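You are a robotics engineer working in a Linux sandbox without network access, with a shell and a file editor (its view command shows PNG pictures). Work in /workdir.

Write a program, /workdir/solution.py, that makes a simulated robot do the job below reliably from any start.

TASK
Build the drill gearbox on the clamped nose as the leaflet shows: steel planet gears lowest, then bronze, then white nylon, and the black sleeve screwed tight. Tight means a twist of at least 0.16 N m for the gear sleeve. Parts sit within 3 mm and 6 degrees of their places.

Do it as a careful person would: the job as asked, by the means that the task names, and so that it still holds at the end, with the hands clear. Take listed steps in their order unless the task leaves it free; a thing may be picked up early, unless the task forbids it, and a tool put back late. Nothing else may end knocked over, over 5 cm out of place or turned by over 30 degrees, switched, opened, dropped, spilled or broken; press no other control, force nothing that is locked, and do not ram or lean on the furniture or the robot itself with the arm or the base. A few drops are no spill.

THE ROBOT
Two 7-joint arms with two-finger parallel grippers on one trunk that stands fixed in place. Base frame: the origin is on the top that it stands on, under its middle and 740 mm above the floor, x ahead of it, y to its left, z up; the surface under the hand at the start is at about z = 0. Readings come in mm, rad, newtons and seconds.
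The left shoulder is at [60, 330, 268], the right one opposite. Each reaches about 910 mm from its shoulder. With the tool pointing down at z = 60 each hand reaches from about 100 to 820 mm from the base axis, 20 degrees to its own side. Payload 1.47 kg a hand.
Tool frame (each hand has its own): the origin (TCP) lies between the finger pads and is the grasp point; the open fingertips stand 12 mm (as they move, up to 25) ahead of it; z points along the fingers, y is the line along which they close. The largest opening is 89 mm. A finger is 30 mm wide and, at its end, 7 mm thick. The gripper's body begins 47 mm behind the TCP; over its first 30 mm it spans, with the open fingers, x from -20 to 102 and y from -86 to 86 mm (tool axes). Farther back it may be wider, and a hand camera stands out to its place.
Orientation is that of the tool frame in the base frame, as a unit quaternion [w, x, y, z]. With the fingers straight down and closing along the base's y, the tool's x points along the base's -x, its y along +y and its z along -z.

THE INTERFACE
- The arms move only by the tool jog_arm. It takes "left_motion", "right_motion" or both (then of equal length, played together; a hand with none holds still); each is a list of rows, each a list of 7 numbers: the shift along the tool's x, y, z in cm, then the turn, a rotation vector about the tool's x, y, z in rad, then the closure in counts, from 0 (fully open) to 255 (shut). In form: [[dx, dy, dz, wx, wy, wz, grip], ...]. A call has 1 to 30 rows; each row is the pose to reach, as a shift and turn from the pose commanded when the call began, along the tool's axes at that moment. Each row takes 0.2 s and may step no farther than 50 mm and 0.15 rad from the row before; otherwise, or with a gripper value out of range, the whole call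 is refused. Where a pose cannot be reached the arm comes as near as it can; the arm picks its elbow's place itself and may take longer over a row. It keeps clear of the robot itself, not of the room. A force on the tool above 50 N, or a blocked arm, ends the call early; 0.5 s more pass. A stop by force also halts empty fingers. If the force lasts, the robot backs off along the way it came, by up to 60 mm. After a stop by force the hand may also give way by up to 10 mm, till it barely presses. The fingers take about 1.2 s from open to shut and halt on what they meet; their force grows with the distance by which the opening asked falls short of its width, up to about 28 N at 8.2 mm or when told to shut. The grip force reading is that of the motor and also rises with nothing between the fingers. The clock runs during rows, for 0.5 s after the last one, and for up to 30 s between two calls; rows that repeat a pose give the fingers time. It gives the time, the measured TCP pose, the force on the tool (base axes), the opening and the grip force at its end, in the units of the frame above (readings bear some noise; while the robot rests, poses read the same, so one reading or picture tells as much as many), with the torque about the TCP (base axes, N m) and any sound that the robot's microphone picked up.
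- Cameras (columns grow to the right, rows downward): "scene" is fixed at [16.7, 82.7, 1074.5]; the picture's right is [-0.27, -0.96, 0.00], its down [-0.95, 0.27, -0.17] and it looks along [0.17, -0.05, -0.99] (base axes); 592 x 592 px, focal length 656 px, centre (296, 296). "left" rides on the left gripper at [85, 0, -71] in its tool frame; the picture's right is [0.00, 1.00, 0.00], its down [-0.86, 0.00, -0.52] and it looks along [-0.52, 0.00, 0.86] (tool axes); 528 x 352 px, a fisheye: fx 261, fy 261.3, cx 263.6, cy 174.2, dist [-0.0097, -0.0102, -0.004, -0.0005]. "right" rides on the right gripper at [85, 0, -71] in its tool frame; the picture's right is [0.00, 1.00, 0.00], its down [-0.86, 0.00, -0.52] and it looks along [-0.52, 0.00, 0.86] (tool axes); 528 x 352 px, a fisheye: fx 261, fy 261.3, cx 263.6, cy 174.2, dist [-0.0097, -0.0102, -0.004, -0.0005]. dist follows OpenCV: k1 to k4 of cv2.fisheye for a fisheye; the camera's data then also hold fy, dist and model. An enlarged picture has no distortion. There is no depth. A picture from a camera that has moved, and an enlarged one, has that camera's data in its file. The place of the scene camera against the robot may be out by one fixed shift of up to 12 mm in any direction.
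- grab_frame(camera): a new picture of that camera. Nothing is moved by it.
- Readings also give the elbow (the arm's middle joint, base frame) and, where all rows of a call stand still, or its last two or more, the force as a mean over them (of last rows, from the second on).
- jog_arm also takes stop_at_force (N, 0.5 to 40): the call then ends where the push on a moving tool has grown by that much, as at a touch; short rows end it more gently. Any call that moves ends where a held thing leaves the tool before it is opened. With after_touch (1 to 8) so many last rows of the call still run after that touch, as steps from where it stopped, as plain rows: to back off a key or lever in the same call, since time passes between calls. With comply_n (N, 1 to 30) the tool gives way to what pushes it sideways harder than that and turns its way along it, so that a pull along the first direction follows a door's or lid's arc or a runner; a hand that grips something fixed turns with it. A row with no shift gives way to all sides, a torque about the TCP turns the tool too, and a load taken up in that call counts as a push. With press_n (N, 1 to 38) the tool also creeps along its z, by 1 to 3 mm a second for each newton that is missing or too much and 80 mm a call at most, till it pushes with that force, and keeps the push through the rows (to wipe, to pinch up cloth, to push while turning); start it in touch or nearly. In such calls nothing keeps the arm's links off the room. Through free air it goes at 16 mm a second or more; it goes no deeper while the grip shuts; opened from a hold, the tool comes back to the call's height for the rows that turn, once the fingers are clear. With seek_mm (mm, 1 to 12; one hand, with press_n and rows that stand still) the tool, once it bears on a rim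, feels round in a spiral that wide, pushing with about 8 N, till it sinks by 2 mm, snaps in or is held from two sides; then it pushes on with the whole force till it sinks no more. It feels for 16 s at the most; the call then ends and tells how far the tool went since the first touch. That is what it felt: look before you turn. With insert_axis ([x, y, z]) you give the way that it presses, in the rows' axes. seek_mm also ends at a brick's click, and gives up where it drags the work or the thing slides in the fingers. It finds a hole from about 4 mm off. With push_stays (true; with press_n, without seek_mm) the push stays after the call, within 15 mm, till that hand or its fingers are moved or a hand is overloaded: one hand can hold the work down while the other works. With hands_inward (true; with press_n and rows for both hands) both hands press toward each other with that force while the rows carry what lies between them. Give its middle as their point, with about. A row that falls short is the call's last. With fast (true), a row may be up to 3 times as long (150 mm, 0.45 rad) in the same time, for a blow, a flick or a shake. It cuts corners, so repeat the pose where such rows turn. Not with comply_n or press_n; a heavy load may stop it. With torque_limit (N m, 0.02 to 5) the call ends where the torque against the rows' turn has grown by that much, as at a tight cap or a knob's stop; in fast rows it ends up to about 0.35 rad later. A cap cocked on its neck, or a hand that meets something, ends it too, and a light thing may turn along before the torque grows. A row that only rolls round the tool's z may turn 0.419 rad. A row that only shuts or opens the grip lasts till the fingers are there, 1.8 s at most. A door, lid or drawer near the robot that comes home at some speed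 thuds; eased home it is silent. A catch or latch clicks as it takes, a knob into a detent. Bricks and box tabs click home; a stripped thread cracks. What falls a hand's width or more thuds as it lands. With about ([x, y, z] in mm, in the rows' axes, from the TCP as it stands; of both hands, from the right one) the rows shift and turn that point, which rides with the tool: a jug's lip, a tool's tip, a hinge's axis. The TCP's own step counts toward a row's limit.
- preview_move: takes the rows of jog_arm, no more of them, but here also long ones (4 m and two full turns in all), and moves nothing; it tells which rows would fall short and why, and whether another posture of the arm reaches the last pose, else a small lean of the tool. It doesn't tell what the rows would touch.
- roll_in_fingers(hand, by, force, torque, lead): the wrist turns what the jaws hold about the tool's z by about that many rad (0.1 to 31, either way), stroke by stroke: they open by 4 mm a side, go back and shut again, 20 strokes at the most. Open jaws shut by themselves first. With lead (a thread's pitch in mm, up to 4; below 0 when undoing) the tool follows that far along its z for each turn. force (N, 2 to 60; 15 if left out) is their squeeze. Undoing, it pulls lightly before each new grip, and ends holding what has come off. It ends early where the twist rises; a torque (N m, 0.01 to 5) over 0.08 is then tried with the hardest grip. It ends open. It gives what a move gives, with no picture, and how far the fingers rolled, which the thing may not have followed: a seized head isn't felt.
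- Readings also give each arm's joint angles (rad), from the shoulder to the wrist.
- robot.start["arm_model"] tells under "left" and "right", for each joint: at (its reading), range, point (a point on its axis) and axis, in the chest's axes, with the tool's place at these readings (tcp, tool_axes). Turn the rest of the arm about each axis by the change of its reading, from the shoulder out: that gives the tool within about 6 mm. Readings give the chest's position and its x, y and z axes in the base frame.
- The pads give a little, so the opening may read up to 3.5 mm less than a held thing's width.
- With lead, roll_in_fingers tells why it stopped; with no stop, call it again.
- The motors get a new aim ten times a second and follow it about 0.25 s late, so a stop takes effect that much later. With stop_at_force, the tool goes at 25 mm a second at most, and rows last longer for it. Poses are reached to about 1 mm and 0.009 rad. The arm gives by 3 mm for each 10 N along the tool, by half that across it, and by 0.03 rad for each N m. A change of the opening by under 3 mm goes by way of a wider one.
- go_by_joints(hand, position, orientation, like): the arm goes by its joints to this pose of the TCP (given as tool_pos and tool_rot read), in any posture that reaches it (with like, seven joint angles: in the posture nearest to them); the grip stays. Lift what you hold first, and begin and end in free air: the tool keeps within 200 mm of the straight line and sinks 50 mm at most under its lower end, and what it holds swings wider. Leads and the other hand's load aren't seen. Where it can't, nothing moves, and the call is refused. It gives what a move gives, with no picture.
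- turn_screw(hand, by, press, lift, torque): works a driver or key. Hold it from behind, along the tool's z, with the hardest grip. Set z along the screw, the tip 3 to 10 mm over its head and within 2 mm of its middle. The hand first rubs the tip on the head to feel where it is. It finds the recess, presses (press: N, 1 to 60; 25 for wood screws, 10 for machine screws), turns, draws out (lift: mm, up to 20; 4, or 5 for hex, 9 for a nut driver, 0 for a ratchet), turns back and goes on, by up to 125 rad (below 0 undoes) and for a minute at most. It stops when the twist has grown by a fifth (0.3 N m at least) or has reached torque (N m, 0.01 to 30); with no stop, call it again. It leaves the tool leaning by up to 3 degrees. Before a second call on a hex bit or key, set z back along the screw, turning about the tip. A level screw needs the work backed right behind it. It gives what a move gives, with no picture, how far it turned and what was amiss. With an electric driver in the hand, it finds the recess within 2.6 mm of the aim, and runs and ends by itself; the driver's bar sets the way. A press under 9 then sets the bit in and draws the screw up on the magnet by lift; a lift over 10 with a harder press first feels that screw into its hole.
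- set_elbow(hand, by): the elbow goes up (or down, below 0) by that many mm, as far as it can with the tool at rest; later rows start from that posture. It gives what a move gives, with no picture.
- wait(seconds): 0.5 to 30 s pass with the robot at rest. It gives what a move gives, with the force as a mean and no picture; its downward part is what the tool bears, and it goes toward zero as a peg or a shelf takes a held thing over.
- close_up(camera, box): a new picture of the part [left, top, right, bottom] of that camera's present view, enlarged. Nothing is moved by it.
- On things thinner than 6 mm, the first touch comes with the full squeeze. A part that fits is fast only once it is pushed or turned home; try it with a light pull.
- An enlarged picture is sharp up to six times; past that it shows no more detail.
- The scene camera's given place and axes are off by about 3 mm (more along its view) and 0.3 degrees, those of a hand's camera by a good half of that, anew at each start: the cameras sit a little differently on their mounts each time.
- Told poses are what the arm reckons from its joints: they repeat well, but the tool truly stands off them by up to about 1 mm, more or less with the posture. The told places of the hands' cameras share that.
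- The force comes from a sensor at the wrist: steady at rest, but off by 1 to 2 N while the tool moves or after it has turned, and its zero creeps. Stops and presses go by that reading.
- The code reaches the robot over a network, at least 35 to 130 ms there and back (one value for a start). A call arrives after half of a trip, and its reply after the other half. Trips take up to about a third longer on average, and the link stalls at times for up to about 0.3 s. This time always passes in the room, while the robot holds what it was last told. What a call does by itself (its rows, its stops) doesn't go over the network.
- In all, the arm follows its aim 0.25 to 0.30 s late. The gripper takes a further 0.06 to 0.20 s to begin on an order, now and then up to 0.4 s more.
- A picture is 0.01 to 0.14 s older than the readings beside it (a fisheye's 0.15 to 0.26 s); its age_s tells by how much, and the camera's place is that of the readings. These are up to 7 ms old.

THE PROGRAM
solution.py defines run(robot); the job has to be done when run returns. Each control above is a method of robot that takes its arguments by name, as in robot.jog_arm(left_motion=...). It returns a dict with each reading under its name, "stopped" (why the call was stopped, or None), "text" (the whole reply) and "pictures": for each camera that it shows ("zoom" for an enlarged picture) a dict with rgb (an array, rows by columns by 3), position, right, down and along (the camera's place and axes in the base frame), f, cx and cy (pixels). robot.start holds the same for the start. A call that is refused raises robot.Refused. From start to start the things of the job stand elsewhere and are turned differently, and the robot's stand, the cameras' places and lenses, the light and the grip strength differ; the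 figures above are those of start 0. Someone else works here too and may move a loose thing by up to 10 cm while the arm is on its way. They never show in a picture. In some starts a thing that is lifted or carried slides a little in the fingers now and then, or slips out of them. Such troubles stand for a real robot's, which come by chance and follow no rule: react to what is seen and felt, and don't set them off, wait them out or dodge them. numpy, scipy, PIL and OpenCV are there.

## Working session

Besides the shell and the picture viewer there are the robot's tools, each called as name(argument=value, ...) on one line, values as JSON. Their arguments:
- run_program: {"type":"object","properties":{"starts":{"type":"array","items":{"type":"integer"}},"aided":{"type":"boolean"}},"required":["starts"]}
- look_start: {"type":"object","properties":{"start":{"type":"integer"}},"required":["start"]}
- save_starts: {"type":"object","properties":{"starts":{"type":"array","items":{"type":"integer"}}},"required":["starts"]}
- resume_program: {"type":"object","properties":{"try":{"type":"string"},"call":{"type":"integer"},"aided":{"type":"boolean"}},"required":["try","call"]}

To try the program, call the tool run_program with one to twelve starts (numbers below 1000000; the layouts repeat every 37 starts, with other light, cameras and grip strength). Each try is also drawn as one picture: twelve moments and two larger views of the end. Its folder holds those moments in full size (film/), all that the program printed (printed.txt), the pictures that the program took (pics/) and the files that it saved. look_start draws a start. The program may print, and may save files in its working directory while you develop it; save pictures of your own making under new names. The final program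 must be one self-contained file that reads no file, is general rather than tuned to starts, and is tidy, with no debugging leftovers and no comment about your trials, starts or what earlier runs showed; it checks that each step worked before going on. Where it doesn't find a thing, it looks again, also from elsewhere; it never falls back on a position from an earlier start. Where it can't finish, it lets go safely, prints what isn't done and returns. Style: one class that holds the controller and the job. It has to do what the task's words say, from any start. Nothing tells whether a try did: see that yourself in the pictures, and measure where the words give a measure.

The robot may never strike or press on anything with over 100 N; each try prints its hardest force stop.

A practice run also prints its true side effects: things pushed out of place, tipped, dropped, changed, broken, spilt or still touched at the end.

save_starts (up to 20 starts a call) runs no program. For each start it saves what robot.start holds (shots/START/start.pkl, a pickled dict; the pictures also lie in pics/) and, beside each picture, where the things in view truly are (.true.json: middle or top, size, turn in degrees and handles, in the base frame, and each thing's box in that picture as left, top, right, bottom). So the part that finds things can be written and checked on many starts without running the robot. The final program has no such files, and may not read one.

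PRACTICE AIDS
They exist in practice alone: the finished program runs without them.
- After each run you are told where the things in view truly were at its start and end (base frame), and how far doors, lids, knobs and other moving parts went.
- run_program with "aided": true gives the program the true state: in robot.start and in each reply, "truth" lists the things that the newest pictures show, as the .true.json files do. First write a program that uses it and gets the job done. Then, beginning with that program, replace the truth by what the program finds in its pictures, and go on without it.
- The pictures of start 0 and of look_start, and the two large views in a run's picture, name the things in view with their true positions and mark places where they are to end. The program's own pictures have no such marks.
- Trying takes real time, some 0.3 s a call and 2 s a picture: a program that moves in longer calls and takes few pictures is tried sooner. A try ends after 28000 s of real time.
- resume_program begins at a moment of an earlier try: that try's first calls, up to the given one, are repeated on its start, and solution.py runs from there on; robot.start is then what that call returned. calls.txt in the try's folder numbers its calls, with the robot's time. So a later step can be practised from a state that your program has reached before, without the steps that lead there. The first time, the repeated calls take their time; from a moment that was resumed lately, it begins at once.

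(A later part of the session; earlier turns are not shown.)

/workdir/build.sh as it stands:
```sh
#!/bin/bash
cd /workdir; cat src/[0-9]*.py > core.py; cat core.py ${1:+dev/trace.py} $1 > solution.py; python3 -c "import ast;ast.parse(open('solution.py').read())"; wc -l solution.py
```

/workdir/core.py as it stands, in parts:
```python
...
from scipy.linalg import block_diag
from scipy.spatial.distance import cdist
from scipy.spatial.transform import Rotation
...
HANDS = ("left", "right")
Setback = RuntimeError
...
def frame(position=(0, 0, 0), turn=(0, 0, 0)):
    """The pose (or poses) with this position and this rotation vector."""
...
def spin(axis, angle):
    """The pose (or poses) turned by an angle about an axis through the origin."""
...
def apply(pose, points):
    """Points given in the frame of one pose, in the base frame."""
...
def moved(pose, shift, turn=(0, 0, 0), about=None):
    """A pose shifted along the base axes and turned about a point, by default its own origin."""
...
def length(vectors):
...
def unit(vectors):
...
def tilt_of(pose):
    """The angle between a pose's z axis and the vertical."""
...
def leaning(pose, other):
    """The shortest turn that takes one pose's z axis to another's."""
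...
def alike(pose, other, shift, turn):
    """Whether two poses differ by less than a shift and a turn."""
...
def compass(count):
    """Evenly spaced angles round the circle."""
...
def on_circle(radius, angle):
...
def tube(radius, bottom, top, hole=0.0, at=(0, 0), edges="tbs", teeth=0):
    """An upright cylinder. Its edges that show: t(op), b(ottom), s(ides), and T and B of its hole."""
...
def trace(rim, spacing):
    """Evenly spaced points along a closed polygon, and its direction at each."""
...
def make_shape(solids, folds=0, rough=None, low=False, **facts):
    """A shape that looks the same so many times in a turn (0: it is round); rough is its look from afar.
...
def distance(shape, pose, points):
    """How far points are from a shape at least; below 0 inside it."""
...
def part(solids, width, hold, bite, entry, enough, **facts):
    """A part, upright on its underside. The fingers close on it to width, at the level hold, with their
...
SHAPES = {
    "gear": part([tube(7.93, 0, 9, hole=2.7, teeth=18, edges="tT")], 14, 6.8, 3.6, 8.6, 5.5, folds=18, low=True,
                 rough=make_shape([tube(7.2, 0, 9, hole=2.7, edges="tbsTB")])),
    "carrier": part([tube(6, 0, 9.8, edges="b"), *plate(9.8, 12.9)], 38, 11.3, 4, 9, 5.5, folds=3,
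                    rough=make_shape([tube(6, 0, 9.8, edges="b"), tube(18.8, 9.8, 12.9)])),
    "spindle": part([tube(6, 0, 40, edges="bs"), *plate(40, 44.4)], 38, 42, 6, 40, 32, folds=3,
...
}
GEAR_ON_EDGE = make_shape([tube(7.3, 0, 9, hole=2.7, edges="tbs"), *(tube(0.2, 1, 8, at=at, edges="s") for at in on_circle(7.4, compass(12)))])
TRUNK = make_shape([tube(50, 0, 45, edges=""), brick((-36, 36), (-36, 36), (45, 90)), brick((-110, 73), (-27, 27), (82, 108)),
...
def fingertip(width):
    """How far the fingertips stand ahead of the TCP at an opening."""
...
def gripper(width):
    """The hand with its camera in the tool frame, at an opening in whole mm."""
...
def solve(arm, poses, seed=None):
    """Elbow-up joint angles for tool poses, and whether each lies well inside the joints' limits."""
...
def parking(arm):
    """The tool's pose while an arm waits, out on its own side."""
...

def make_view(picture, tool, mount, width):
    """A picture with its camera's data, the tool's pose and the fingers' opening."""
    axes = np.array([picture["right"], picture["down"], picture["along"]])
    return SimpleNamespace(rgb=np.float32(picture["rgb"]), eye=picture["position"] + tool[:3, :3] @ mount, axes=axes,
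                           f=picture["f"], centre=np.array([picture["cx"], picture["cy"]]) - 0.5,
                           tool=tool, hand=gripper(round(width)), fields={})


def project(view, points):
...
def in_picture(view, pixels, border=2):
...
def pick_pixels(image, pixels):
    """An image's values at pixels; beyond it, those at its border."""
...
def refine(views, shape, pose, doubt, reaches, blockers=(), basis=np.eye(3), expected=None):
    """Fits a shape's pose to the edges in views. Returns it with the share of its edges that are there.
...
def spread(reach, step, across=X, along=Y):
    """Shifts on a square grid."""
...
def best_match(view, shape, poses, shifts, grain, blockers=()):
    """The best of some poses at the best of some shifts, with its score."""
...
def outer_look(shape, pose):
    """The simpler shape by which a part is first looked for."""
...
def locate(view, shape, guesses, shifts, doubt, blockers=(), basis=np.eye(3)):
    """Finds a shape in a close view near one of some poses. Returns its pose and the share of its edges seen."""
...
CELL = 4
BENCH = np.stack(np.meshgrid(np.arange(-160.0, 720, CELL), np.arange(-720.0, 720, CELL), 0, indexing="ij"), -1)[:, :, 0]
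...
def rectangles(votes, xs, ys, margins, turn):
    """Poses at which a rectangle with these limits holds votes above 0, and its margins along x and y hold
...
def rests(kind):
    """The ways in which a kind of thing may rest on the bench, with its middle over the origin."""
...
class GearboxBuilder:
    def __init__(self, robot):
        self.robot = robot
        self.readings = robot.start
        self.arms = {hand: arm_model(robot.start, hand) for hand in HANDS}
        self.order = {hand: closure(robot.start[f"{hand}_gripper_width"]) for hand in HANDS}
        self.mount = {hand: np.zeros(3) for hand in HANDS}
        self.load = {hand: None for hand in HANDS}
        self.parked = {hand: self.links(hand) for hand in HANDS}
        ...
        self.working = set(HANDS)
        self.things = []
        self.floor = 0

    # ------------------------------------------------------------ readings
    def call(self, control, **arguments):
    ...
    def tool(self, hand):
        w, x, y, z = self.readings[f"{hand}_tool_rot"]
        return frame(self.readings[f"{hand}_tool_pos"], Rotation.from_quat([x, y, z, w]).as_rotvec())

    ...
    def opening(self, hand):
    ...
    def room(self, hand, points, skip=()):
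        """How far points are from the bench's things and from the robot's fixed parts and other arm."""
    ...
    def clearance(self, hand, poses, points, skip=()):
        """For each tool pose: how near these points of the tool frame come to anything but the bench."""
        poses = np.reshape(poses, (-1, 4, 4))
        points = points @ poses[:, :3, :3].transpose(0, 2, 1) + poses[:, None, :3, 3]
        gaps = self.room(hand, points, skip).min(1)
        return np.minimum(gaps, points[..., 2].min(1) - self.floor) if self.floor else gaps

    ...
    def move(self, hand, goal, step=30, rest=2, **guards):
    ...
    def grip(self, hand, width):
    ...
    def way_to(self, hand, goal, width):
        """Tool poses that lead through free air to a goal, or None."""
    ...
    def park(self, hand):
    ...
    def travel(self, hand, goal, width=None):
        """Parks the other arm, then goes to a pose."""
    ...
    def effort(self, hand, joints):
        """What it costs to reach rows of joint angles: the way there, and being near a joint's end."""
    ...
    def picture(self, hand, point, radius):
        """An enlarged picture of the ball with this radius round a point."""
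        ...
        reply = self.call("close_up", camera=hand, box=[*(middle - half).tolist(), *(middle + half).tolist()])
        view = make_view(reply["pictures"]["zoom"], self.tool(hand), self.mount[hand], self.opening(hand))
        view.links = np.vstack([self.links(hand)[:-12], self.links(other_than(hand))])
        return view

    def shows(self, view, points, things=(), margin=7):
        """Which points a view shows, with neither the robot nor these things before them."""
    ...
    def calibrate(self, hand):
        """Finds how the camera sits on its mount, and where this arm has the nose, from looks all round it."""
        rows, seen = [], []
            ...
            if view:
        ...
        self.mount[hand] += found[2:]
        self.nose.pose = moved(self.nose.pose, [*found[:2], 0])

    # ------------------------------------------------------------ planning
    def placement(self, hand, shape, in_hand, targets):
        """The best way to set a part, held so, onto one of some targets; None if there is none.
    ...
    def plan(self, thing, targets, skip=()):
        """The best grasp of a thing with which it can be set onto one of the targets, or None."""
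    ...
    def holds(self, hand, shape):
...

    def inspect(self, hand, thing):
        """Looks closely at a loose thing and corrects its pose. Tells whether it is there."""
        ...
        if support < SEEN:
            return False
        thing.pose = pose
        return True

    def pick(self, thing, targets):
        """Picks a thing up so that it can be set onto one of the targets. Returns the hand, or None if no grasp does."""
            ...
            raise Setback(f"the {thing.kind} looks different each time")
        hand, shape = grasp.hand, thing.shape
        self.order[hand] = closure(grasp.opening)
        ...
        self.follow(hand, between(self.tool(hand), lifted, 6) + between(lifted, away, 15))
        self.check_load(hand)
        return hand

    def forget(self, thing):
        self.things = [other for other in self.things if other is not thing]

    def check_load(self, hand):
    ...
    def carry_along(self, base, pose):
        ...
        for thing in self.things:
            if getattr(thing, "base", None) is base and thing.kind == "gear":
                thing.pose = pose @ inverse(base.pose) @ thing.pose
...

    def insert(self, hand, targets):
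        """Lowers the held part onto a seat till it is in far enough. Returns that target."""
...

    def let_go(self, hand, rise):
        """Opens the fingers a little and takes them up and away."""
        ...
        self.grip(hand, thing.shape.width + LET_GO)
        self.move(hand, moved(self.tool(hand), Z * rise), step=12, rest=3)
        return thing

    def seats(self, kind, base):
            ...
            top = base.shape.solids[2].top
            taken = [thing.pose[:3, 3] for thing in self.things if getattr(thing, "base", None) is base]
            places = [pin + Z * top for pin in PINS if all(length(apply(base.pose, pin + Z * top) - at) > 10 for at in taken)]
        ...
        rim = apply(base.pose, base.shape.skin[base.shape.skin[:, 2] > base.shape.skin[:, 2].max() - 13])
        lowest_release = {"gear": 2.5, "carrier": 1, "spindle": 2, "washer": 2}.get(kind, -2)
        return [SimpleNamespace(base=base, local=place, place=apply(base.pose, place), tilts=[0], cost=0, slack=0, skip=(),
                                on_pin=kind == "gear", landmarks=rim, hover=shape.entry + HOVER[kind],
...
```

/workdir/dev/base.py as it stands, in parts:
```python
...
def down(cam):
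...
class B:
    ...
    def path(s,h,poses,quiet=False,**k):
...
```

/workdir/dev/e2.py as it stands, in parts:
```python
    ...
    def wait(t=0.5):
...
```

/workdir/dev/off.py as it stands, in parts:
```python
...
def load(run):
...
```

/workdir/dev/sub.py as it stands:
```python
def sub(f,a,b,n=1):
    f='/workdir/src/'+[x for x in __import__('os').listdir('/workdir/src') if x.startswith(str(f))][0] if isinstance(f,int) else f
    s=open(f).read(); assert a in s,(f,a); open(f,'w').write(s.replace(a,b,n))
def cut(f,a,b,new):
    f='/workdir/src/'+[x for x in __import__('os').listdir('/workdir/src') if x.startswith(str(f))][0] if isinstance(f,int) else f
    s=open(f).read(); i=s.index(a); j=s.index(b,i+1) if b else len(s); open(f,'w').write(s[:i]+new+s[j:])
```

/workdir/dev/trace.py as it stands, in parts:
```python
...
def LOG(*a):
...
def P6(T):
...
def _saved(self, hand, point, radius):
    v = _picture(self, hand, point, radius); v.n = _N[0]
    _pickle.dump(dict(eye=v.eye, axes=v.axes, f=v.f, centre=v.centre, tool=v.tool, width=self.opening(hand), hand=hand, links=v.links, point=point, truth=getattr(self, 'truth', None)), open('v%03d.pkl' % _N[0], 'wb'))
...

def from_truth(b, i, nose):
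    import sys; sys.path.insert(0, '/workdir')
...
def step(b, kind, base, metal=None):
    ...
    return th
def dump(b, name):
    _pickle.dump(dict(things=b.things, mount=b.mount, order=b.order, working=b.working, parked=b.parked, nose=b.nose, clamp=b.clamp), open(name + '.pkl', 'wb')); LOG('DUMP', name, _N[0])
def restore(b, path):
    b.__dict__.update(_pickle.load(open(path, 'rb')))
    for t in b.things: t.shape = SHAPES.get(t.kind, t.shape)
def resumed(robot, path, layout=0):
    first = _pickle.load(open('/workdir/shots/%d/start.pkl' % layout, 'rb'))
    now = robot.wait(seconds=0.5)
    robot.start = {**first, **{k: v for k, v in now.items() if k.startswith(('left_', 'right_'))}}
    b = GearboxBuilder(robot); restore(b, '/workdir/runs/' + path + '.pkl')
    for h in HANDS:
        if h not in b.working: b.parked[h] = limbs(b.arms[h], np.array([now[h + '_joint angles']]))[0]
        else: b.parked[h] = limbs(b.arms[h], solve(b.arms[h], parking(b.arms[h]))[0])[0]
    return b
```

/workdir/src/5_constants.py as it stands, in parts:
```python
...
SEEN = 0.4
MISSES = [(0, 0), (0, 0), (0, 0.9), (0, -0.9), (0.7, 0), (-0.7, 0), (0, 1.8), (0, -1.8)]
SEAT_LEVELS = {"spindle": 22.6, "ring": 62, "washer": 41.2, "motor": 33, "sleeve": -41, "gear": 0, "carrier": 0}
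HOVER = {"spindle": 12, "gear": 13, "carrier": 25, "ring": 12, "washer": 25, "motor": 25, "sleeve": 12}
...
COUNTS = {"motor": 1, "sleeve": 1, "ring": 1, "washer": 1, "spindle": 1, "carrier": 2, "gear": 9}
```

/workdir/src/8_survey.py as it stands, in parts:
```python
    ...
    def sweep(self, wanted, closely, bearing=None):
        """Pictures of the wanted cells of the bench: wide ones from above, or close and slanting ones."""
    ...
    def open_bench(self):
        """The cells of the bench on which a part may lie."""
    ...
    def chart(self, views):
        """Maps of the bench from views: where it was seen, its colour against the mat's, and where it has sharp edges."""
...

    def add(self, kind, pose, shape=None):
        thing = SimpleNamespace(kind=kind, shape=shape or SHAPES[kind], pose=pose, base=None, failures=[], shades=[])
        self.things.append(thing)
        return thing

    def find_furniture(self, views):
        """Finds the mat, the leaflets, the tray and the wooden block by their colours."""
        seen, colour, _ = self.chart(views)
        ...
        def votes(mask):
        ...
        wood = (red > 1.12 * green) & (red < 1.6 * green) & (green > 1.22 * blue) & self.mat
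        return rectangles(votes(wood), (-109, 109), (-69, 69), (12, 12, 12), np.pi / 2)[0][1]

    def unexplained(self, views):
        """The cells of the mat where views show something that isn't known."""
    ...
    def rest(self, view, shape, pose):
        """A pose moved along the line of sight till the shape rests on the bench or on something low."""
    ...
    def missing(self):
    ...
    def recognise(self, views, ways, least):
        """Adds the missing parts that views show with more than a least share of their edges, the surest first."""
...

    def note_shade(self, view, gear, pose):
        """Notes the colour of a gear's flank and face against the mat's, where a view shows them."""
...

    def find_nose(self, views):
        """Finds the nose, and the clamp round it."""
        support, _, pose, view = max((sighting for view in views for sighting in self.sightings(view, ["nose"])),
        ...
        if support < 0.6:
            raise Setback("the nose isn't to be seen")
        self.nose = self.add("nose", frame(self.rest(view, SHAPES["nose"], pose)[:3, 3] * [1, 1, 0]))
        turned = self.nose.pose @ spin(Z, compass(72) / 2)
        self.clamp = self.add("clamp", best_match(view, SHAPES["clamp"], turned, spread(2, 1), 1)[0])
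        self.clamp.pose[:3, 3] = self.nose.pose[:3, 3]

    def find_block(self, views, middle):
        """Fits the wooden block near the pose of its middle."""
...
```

```bash
cd /workdir
PYTHONPATH=dev python3 - <<'E'
from sub import *
# ---- controller
sub(6,'''        self.load = {hand: None''','''        self.offset = {hand: np.zeros(3) for hand in HANDS}
        self.load = {hand: None''')
sub(6,'''        self.floor = 0
''','''        self.floor = ABOVE_ALL
        self.sides = [-np.inf, np.inf]
        self.nose = self.clamp = self.mat = None
        self.traces = []
        self.steps = list(STEPS)
''')
sub(6,'frame(self.readings[f"{hand}_tool_pos"], ','frame(self.readings[f"{hand}_tool_pos"] - self.offset[hand], ')
sub(6,'''        """For each tool pose: how near these points of the tool frame come to anything but the bench."""''',
'''        """For each tool pose: how near these points of the tool frame come to anything but the bench.

        What lies to the sides of the job's things isn't known, nor what is under the floor, while one is set.
        """''')
sub(6,'''        gaps = self.room(hand, points, skip).min(1)
''','''        within = np.minimum(points[..., 1] - self.sides[0], self.sides[1] - points[..., 1])
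        gaps = np.minimum(self.room(hand, points, skip), np.maximum(within, points[..., 2] - 200)).min(1)
''')
sub(6,'''        view = make_view(reply["pictures"]["zoom"], self.tool(hand), self.mount[hand], self.opening(hand))
''','''        tool = self.tool(hand)
        view = make_view(reply["pictures"]["zoom"], tool, tool[:3, :3] @ self.mount[hand] - self.offset[hand], self.opening(hand))
''')
sub(4,'def make_view(picture, tool, mount, width):','def make_view(picture, tool, correction, width):')
sub(4,'picture["position"] + tool[:3, :3] @ mount','picture["position"] + correction')
sub(6,'''        """Finds how the camera sits on its mount, and where this arm has the nose, from looks all round it."""''',
'''        """Finds how the camera sits on its mount from looks all round the nose. Returns how far off this arm has the nose."""''')
sub(6,'''        self.nose.pose = moved(self.nose.pose, [*found[:2], 0])
''','''        return np.array([*found[:2], 0])

''')
# ---- survey
sub(8,'''        self.things.append(thing)
        return thing
''','''        self.things.append(thing)
        if kind in COUNTS:
            self.sides = [min(self.sides[0], pose[1, 3] - 190), max(self.sides[1], pose[1, 3] + 190)]
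        return thing
''')
sub(8,'def add(self, kind, pose, shape=None):','def add(self, kind, pose):')
sub(8,'shape=shape or SHAPES[kind], pose=pose, base=None, failures=[], shades=[])','shape=SHAPES[kind], pose=pose, base=None, failures=[], shades=[], moves=0)')
cut(8,'    def note_shade(','    def find_nose','''    def note_shade(self, view, gear):
        """Notes how yellow and how light a gear's flank is against the mat. Faces may glare; steel flanks mirror the mat."""
        pixels = view.rgb[::4, ::4].reshape(-1, 3)
        mat = pixels[pixels[:, 1] > 1.04 * pixels[:, [0, 2]].max(1)]
        outward = np.tile(on_circle(1, compass(90)), (3, 1))
        points = apply(gear.pose, 7.2 * outward + np.outer(np.repeat([2.5, 4, 5.5], 90), Z))
        facing = outward @ gear.pose[:3, :3].T @ unit(view.eye - gear.pose[:3, 3])
        seen = (facing > 0.7 * facing.max()) & self.shows(view, points, [thing for thing in self.things if thing is not gear], 0.5)
        if seen.sum() > 20 and facing.max() > 0.25 and len(mat) > len(pixels) / 10:
            red, green, blue = np.median(pick_pixels(view.rgb, project(view, points[seen])), 0) / np.median(mat, 0) + 0.01
            gear.shades.append([0.35 - blue / red, np.log(red) + 3 * np.log(red / green) + 0.1, facing.max() ** 2])

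    def loose(self, kind, metal=None):
        """The loose things of a kind; of gears, those that match a metal when all are dealt out to the steps left."""
        things = [thing for thing in self.things if thing.kind == kind and thing.base is None]
        if metal is None or not things:
            return things
        metals = [wanted for _, wanted in self.steps if wanted]
        shades = [np.array([[0, 0, 1e-3], *gear.shades]) for gear in things]
        yellow, light = np.transpose([np.average(shade[:, :2], 0, shade[:, 2]) for shade in shades])
        costs = {"steel": np.clip(light, -1.5, 1), "nylon": -np.clip(light, -1.5, 1), "bronze": -12 * yellow}
        gears, places = linear_sum_assignment(np.transpose([costs[wanted] for wanted in metals]))
        return [things[gear] for gear, place in zip(gears, places) if metals[place] == metal]

''')
sub(1,'from scipy.spatial.distance','from scipy.optimize import linear_sum_assignment\nfrom scipy.spatial.distance')
cut(8,'    def find_block(',None,'''    def examine(self, views, least=0.75, block=None):
        """Looks closely at what wide views leave unexplained, and adds the missing parts that are there."""
        self.bearing = None if block is not None else (self.bearing or 0) + 2.4
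        views = self.sweep(self.unexplained(views), True, self.bearing)
        if block is not None:
            doubt, reaches = [4, 4, 0.1, 0.001, 0.001, 0.05], (7, 4, 2.5, 2.5)
            fits = [refine(views, SHAPES["block"], block @ spin(Z, turn) @ frame(Y * 40), doubt, reaches) for turn in (0, np.pi)]
            self.add("block", max(fits, key=lambda fit: fit[1])[0])
        self.recognise(views, 1, 0.85)
        self.recognise(views, 4, least)
        for view, gear in product(views, self.loose("gear")):
            if in_picture(view, project(view, gear.pose[:3, 3]), 30):
                pose, support = locate(view, gear.shape, [gear.pose], spread(4, 1), [3, 3, 1, 0.02, 0.02, 0.3], self.blockers(gear.pose[:3, 3], [gear]))
                if support > 0.55:
                    self.note_shade(view, gear, pose)

    def survey(self):
        """Finds the furniture, the nose and the parts, and brings both arms' cameras to agree."""
        for hand in sorted(HANDS, key=lambda hand: self.way_to(hand, parking(self.arms[hand]), 0) is None):
            self.park(hand)
        views = self.sweep(self.open_bench(), False)
        block = self.find_furniture(views)
        if not self.find_nose(views):
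            views += self.sweep(self.open_bench(), False, 0)
            if not self.find_nose(views):
                raise Setback("the nose isn't to be seen")
        self.floor, self.sides = ABOVE_PARTS, [self.nose.pose[1, 3] - 330, self.nose.pose[1, 3] + 330]
        shifts = {hand: self.calibrate(hand) for hand in sorted(HANDS, key=lambda hand: hand not in self.working)}
        common = np.mean(list(shifts.values()), 0)
        self.nose.pose, self.clamp.pose = moved(self.nose.pose, common), moved(self.clamp.pose, common)
        for hand in HANDS:
            self.offset[hand] = shifts[hand] - common
            self.commanded[hand] = moved(self.commanded[hand], -self.offset[hand])
        self.examine(views, block=block)
        if self.missing():
            self.examine(views + self.sweep(self.open_bench() & self.mat & ~self.chart(views)[0], False))
        self.floor = 0

    def search(self, kind):
        """Looks for missing parts of a kind: about the places where things last were, then all over the mat."""
        near = np.any([length(BENCH - place * [1, 1, 0]) < 135 for place in self.traces[-3:]] or [~self.mat], 0)
        for cells, least in ((near, 0.75), (self.mat, 0.72), (near, 0.6)):
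            if kind in self.missing():
                self.floor = ABOVE_PARTS
                self.examine(self.sweep(cells & self.mat & self.open_bench(), False), least)
                self.floor = 0

''')
sub(8,'def note_shade(self, view, gear):','def note_shade(self, view, gear, pose):')
sub(8,'apply(gear.pose, 7.2 * outward','apply(pose, 7.2 * outward')
sub(8,'outward @ gear.pose[:3, :3].T @ unit(view.eye - gear.pose[:3, 3])','outward @ pose[:3, :3].T @ unit(view.eye - pose[:3, 3])')
sub(8,'''        """Finds the nose, and the clamp round it."""''','''        """Finds the nose, and the clamp round it. Tells whether it did."""''')
sub(8,'''            raise Setback("the nose isn't to be seen")
        self.nose = self.add''','''            return False
        self.nose = self.add''')
sub(8,'''        self.clamp.pose[:3, 3] = self.nose.pose[:3, 3]
''','''        self.clamp.pose[:3, 3] = self.nose.pose[:3, 3]
        return True
''')
sub(8,'''        return rectangles(votes(wood), (-109, 109), (-69, 69), (12, 12, 12), np.pi / 2)[0][1]''','''        return rectangles(votes(wood), (-109, 109), (-69, 69), (12, 12, 12), np.pi / 2)[0][1]''')
sub(8,'''"""Finds the mat, the leaflets, the tray and the wooden block by their colours."""''','''"""Finds the mat, the leaflets and the tray by their colours. Returns the pose of the wooden block's middle."""''')
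sub(6,'self.nose = self.clamp = self.mat = None','self.nose = self.clamp = self.mat = self.bearing = None')
# ---- planner
cut(7,'    def inspect(','    def pick(','''    def refit(self, hand, thing, reach):
        """Looks closely at a loose thing and corrects its pose. Tells whether it is there."""
        shape = thing.shape
        middle = apply(thing.pose, shape.middle)
        view = self.picture(hand, middle, shape.size + reach)
        blockers = self.blockers(middle, [thing])
        pose, support = locate(view, shape, [thing.pose], spread(reach, 1), [4, 4, 3, 0.08, 0.08, 0.3], blockers)
        resting = self.rest(view, shape, pose)
        if abs((resting - pose)[2, 3]) < 3:
            level = tilt_of(pose) < 0.05
            resting = moved(resting, [0, 0, 0], leaning(pose, frame()) * level, apply(resting, shape.middle))
            if outer_look(shape, pose) is GEAR_ON_EDGE:
                pose = resting
            else:
                doubt = [4, 4, 0.1, 0.004, 0.004, 0.3] if level else [4, 4, 0.4, 0.05, 0.05, 0.3]
                pose, support = refine([view], shape, resting, doubt, (0.8, 0.5, 0.3), blockers)
        LOG('refit', thing.kind, P6(thing.pose), '->', P6(pose), '%.2f' % support)
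        if support < SEEN:
            return False
        thing.pose = pose
        if thing.kind == "gear":
            self.note_shade(view, thing, pose)
        return True

    def inspect(self, grasp, thing):
        """Corrects the poses of a thing and of the loose ones that a grasp comes near. Tells whether it is there."""
        if not self.refit(grasp.hand, thing, 9):
            return False
        fingers = apply(grasp.tool, gripper(round(grasp.opening)).coarse)
        for other in self.things:
            if other is not thing and other.kind in COUNTS and other.base is None and distance(other.shape, other.pose, fingers).min() < 5:
                self.refit(grasp.hand, other, 4)
        return True

''')
cut(7,'    def pick(','        hand, shape = grasp.hand, thing.shape','''    def approach(self, thing, targets):
        """Takes a hand to a thing and looks at it. Returns a grasp from there that serves a target, or None."""
        grasp = self.plan(thing, targets)
        for _ in range(4):
            if grasp is None:
                return None
            try:
                self.travel(grasp.hand, grasp.standoff, grasp.opening)
            except Setback:
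                thing.failures.append((grasp.hand, grasp.tool))
                raise
            if not self.inspect(grasp, thing):
                self.forget(thing)
                raise Setback(f"the {thing.kind} isn't where it was")
            looked, grasp = grasp, self.plan(thing, targets)
            if grasp and grasp.hand == looked.hand and alike(looked.standoff, grasp.standoff, 25, 0.3):
                return grasp
        raise Setback(f"the {thing.kind} looks different each time")

    def pick(self, thing, grasp):
        """Grips a thing and lifts it clear."""
''')
sub(7,'''        self.check_load(hand)
        return hand

    def forget(self, thing):
''','''        self.check_load(hand)

    def forget(self, thing):
        self.traces.append(thing.pose[:3, 3])
''')
sub(7,'getattr(thing, "base", None) is base and','thing.base is base and')
sub(7,'getattr(thing, "base", None) is base]','thing.base is base]')
sub(7,'''        self.move(hand, moved(self.tool(hand), Z * rise), step=12, rest=3)
''','''        self.move(hand, moved(self.tool(hand), Z * (25 + apply(thing.pose, thing.shape.skin)[:, 2].max()
                                                    - apply(thing.pose, Z * thing.shape.hold)[2])), step=12, rest=3)
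''')
sub(7,'def let_go(self, hand, rise):','def let_go(self, hand):')
sub(7,'''.get(kind, -2)''','''.get(kind, -2)
        skip = [thing for thing in self.things if thing.kind == "motor" and kind == "sleeve"]''')
sub(7,'"washer": 2}','"washer": 2, "sleeve": 2}')
sub(7,'slack=0, skip=(),','slack=0, skip=skip,')
E
cat >> src/5_constants.py <<'E'
STEPS = [("spindle", None), *[("gear", "steel")] * 3, ("carrier", None), *[("gear", "bronze")] * 3, ("carrier", None),
         *[("gear", "nylon")] * 3, ("ring", None), ("washer", None), ("motor", None), ("sleeve", None)]
ABOVE_ALL = 240
ABOVE_PARTS = 80
TIPS_UPRIGHT = {"gear": (0, 0.4), "carrier": (0, 0.56, 1, 1.3)}
TIGHT = 0.3

E
cat > src/9_job.py <<'E'
    def spots(self, thing, tilts):
        """For each arm, the freest place on the mat to set a thing down, at one of some tilts."""
        taken = ~self.mat
        for level in (5, 30):
            taken |= self.room("left", BENCH + Z * level, [thing]) < 1
        free = np.minimum(ndimage.distance_transform_edt(~taken) * CELL, 100)
        free -= np.maximum(np.abs(BENCH[..., 1] - np.mean(self.sides)) + 150 - np.ptp(self.sides) / 2, 0)
        free -= 0.05 * length(BENCH - self.nose.pose[:3, 3]) + np.maximum(60 - length(BENCH - thing.pose[:3, 3]), 0)
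        targets = []
        for arm in self.arms.values():
            merit = free - 0.3 * np.maximum(np.abs(length(BENCH - arm.points[0] * [1, 1, 0]) - 330) - 70, 0)
            targets.append(SimpleNamespace(place=BENCH.reshape(-1, 3)[merit.argmax()], tilts=sorted({*tilts, *np.negative(tilts)}),
                                           cost=(100 - merit.max()) / 100, slack=max(tilts), skip=[thing], on_pin=False,
                                           hover=30, releases=[0, 2, 4, 7], haste=0.1))
        return targets

    def put_down(self, hand, targets):
        """Sets the held thing down on the mat. Where it is left to tip over, it has to be found again."""
        thing = self.load[hand]
        way = self.placement(hand, thing.shape, thing.in_hand, targets)
        if way is None:
            raise Setback(f"there is no place to set the {thing.kind} down")
        self.travel(hand, moved(way.tool, Z * way.target.hover))
        self.check_load(hand)
        self.move(hand, moved(way.tool, Z * (way.release or -2)), step=3, rest=1, stop_at_force=4)
        self.let_go(hand)
        thing.failures, thing.moves = [], thing.moves + 1
        if min(abs(tilt_of(thing.pose) - tilt_of(poses[0])) for poses in rests(thing.kind)) > 0.15:
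            self.forget(thing)

    def set_aside(self, thing):
        """Moves a thing to a free place, nearer to upright if that can be done. Tells whether it could be gripped."""
        for tilts in (TIPS_UPRIGHT.get(thing.kind, (0,)), (tilt_of(thing.pose),)):
            targets = self.spots(thing, tilts)
            grasp = self.approach(thing, targets)
            if grasp:
                self.pick(thing, grasp)
                self.put_down(grasp.hand, targets)
                return True
        return False

    def make_way(self, thing):
        """Moves a thing that can't be gripped for its seat, or else the nearest loose thing that can be moved."""
        points = apply(thing.pose, thing.shape.skin)
        gaps = [(distance(other.shape, other.pose, points).min(), other) for other in self.things
                if other is not thing and other.kind in COUNTS and other.base is None and other.kind != "washer"]
        near = [other for gap, other in sorted(gaps, key=lambda pair: pair[0] - pair[1].shape.size) if gap < 60]
        if not any(self.set_aside(other) for other in [thing, *near]):
            if not thing.failures:
                raise Setback(f"the {thing.kind} can't be reached")
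            thing.failures = []

    # ------------------------------------------------------------ the job

    def seated(self, hand, thing, target):
        """Looks whether a part that was let go sits in its seat, and notes where it is."""
        seat = frame(apply(target.base.pose, target.local))
        shape = WASHER_HOLE if thing.kind == "washer" else thing.shape
        view = self.picture(hand, apply(seat, thing.shape.middle), thing.shape.size + 12)
        blockers = self.blockers(seat[:3, 3], [thing, self.clamp])
        if thing.kind == "sleeve":
            seat = moved(seat, Z * THREAD)
        pose, support = locate(view, shape, [seat], spread(4, 0.7), [3, 3, 0.1, 0.02, 0.02, 0.3], blockers)
        LOG('VERIFY', thing.kind, P6(pose), 'seat', P6(seat), 'off %.2f' % length(apply(pose - seat, shape.middle)), '%.2f' % support)
        if support > SEEN and length(apply(pose - seat, shape.middle)) < 1.6 and tilt_of(pose) < 0.07:
            thing.pose, thing.base = moved(pose, Z * (seat - pose)[2, 3], leaning(pose, frame())), target.base
            return True
        higher = frame(np.outer(np.arange(0, shape.entry + 6, 2), Z)) @ seat
        pose, _ = best_match(view, outer_look(shape, seat), higher, spread(3, 1), 0.7, [*blockers, (view.hand, view.tool)])
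        thing.pose, support = locate(view, shape, [pose], spread(12, 1), [3, 3, 3, 0.15, 0.15, 0.3], blockers)
        LOG('NOT SEATED', P6(thing.pose), '%.2f' % support)
        if support < SEEN:
            self.forget(thing)
        return False

    def base_for(self, kind):
        """The seated part that the next one goes onto."""
        stack = [self.nose, *(thing for thing in self.things if thing.base is not None)]
        under = {"gear": ("spindle", "carrier"), "carrier": ("spindle", "carrier"), "washer": ("ring",), "motor": ("ring",)}
        return [thing for thing in stack if thing.kind in under.get(kind, ("nose",))][-1]

    def fit(self, kind, metal):
        """One try at seating a part. Tells whether it sits."""
        if kind in self.missing():
            self.search(kind)
        seats = self.seats(kind, self.base_for(kind))
        things = sorted(self.loose(kind, metal), key=lambda thing: tilt_of(thing.pose).round(1) + len(thing.failures) - thing.pose[2, 3] / 10)
        if not things:
            raise Setback(f"no {kind} is to be found")
        for thing in things:
            grasp = self.approach(thing, seats)
            if not any(thing is other for other in self.loose(kind, metal)):
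                return False
            if grasp:
                self.pick(thing, grasp)
                target = self.insert(grasp.hand, seats)
                self.let_go(grasp.hand)
                return self.seated(grasp.hand, thing, target)
        self.make_way(things[0])
        return False

    def recover(self):
        """Frees the hands after a setback: what is still held goes down on the mat, what fell has to be found."""
        self.floor = 0
        for hand, thing in self.load.items():
            if thing and self.holds(hand, thing.shape):
                self.put_down(hand, self.spots(thing, (0, tilt_of(thing.pose))))
            elif thing:
                self.load[hand] = None
                self.traces.append((self.traces[-1] + self.tool(hand)[:3, 3]) / 2)
                self.traces.append(self.tool(hand)[:3, 3])

    def persist(self, action, *arguments):
        """Repeats an action till it tells that it is done."""
        for _ in range(10):
            try:
                self.recover()
                if action(*arguments):
                    return
            except Setback as setback:
                print(f"Trying again: {setback}.")
                LOG('SETBACK', setback)
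        raise Setback("too many tries failed")

    def tighten(self):
        """One try at screwing the sleeve down. Tells whether it is tight."""
        sleeve = self.base_for("sleeve")
        sleeve, motor = (next(thing for thing in self.things if thing.kind == kind) for kind in ("sleeve", "motor"))
        shape = sleeve.shape
        level = sleeve.pose[2, 3] + shape.solids[1].top + fingertip(shape.width) - 7
        tools = frame([*sleeve.pose[:2, 3], level]) @ spin(Z, compass(24)) @ spin(X, np.pi)
        choices = []
        for hand in HANDS:
            joints, reached = solve(self.arms[hand], tools)
            costs = self.effort(hand, joints) + np.abs(joints[:, 6] + 0.8) + np.abs(joints[:, 3] - 2.2)
            choices += [(costs[k], hand, k) for k in np.flatnonzero(reached)]
        _, hand, k = min(choices)
        self.travel(hand, moved(tools[k], Z * 30), shape.width + 10)
        view = self.picture(hand, apply(sleeve.pose, shape.middle), shape.size + 6)
        pose, support = locate(view, shape, [sleeve.pose], spread(3, 0.7), [2, 2, 0.1, 0.01, 0.01, 0.3], [(motor.shape, motor.pose)])
        goal = moved(tools[k], (pose - sleeve.pose)[:3, 3] * [1, 1, 0] * (support > SEEN))
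        if self.move(hand, goal, step=5, stop_at_force=8):
            self.move(hand, moved(goal, Z * 30))
            raise Setback("the fingers don't pass over the sleeve")
        rolled, tight = 0, False
        while rolled < 45 and not tight:
            reply = self.call("roll_in_fingers", hand=hand, by=24, force=15, torque=TIGHT, lead=1.5)
            LOG(reply["text"][-600:])
            rolled += 24
            tight = "rose to the torque" in reply["text"]
        self.commanded[hand] = self.tool(hand)
        self.grip(hand, shape.width + 14)
        self.move(hand, moved(self.tool(hand), Z * 45), step=15, rest=3)
        view = self.picture(hand, apply(sleeve.pose, shape.middle), shape.size + 6)
        home = moved(sleeve.pose, Z * (self.seats("sleeve", self.nose)[0].place - sleeve.pose[:3, 3])[2])
        pose, support = locate(view, shape, [home], spread(3, 0.7), [0.3, 0.3, 4, 0.01, 0.01, 0.3], [(motor.shape, motor.pose)])
        LOG('TIGHT', tight, P6(pose), '%.2f' % support)
        return tight

    def build(self):
        """Does the job, or as much of it as can be done, and leaves the hands empty and clear."""
        try:
            self.survey()
            while self.steps:
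                self.persist(self.fit, *self.steps[0])
                self.steps.pop(0)
            self.persist(self.tighten)
            print("The gearbox is built and its sleeve is tight.")
        except Setback as setback:
            left = [" ".join(filter(None, step[::-1])) for step in self.steps] + ["tightening the sleeve"]
            print(f"Not done ({setback}): {', '.join(left)}.")
        self.recover()
        for hand in HANDS:
            self.park(hand)


def run(robot):
    GearboxBuilder(robot).build()
E
PYTHONPATH=dev python3 - <<'E'
from sub import *
sub(2,'GEAR_ON_EDGE =','WASHER_HOLE = make_shape([tube(22, 0, 1.2, hole=8, edges="T")], entry=2)\nGEAR_ON_EDGE =')
sub(5,'TIGHT = 0.3','TIGHT = 0.3\nTHREAD = 5')
sub(5,'"sleeve": -41','"sleeve": 54')
sub(9,'''        sleeve = self.base_for("sleeve")
''','')
s=open('dev/trace.py').read()
s=s[:s.index('def from_truth')]+'''
def dump(b, name):
    _pickle.dump({k: v for k, v in b.__dict__.items() if k not in ('robot', 'readings', 'arms', 'truth')}, open(name + '.pkl', 'wb')); LOG('DUMP', name, _N[0])
_persist = GearboxBuilder.persist
def _persisting(self, action, *a):
    dump(self, 's%02d' % (16 - len(self.steps))); t = _time.time(); LOG('STEP', a)
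    try: return _persist(self, action, *a)
    finally: LOG('took %.0f total %.0f clock %.0f' % (_time.time() - t, _time.time() - _T0, self.readings['clock']), {k: round(v) for k, v in _spent.items()})
GearboxBuilder.persist = _persisting
_examine = GearboxBuilder.examine
def _examining(self, *a, **k):
    before = list(self.things); _examine(self, *a, **k)
    for t in self.things:
        if not any(t is o for o in before): LOG('FOUND', t.kind, P6(t.pose), getattr(t, 'support', ''), np.array(t.shades).round(2).tolist())
    LOG('MISSING', self.missing(), 'total %.0f' % (_time.time() - _T0), 'mount', self.mount, 'offset', self.offset)
GearboxBuilder.examine = _examining
_plan = GearboxBuilder.plan
def _planning(self, thing, targets, *a):
    t = _time.time(); g = _plan(self, thing, targets, *a)
    LOG('plan', thing.kind, P6(thing.pose), '%.1fs' % (_time.time() - t), g and (g.hand, 'cost %.2f' % g.cost, P6(g.tool @ spin(X, np.pi)), g.opening))
    return g
GearboxBuilder.plan = _planning
def restore(b, path):
    b.__dict__.update(_pickle.load(open(path, 'rb')))
    for t in b.things + [t for t in b.load.values() if t]: t.shape = SHAPES.get(t.kind, t.shape)
def resumed(robot, path):
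    first = _pickle.load(open('/workdir/shots/%d/start.pkl' % (int(path.split('start')[1].split('/')[0]) % 37), 'rb'))
    now = robot.wait(seconds=0.5)
    robot.start = {**first, **{k: v for k, v in now.items() if k.startswith(('left_', 'right_', 'clock'))}}
    b = GearboxBuilder(robot); restore(b, '/workdir/runs/' + path + '.pkl'); b.survey = lambda: None
    return b
'''
s=s.replace("view.n","0").replace("v.n = _N[0]","v.n = _N[0]")
open('dev/trace.py','w').write(s)
E
: > dev/full.py; ./build.sh dev/full.py; grep -n "sleeve" dev/e1[12].py | head
```

```text
1637 solution.py
dev/e11.py:3:    def yaw(): return [(t['yaw'],t['foot_top_z']) for t in b.truth if 'sleeve' in t['name']]
```

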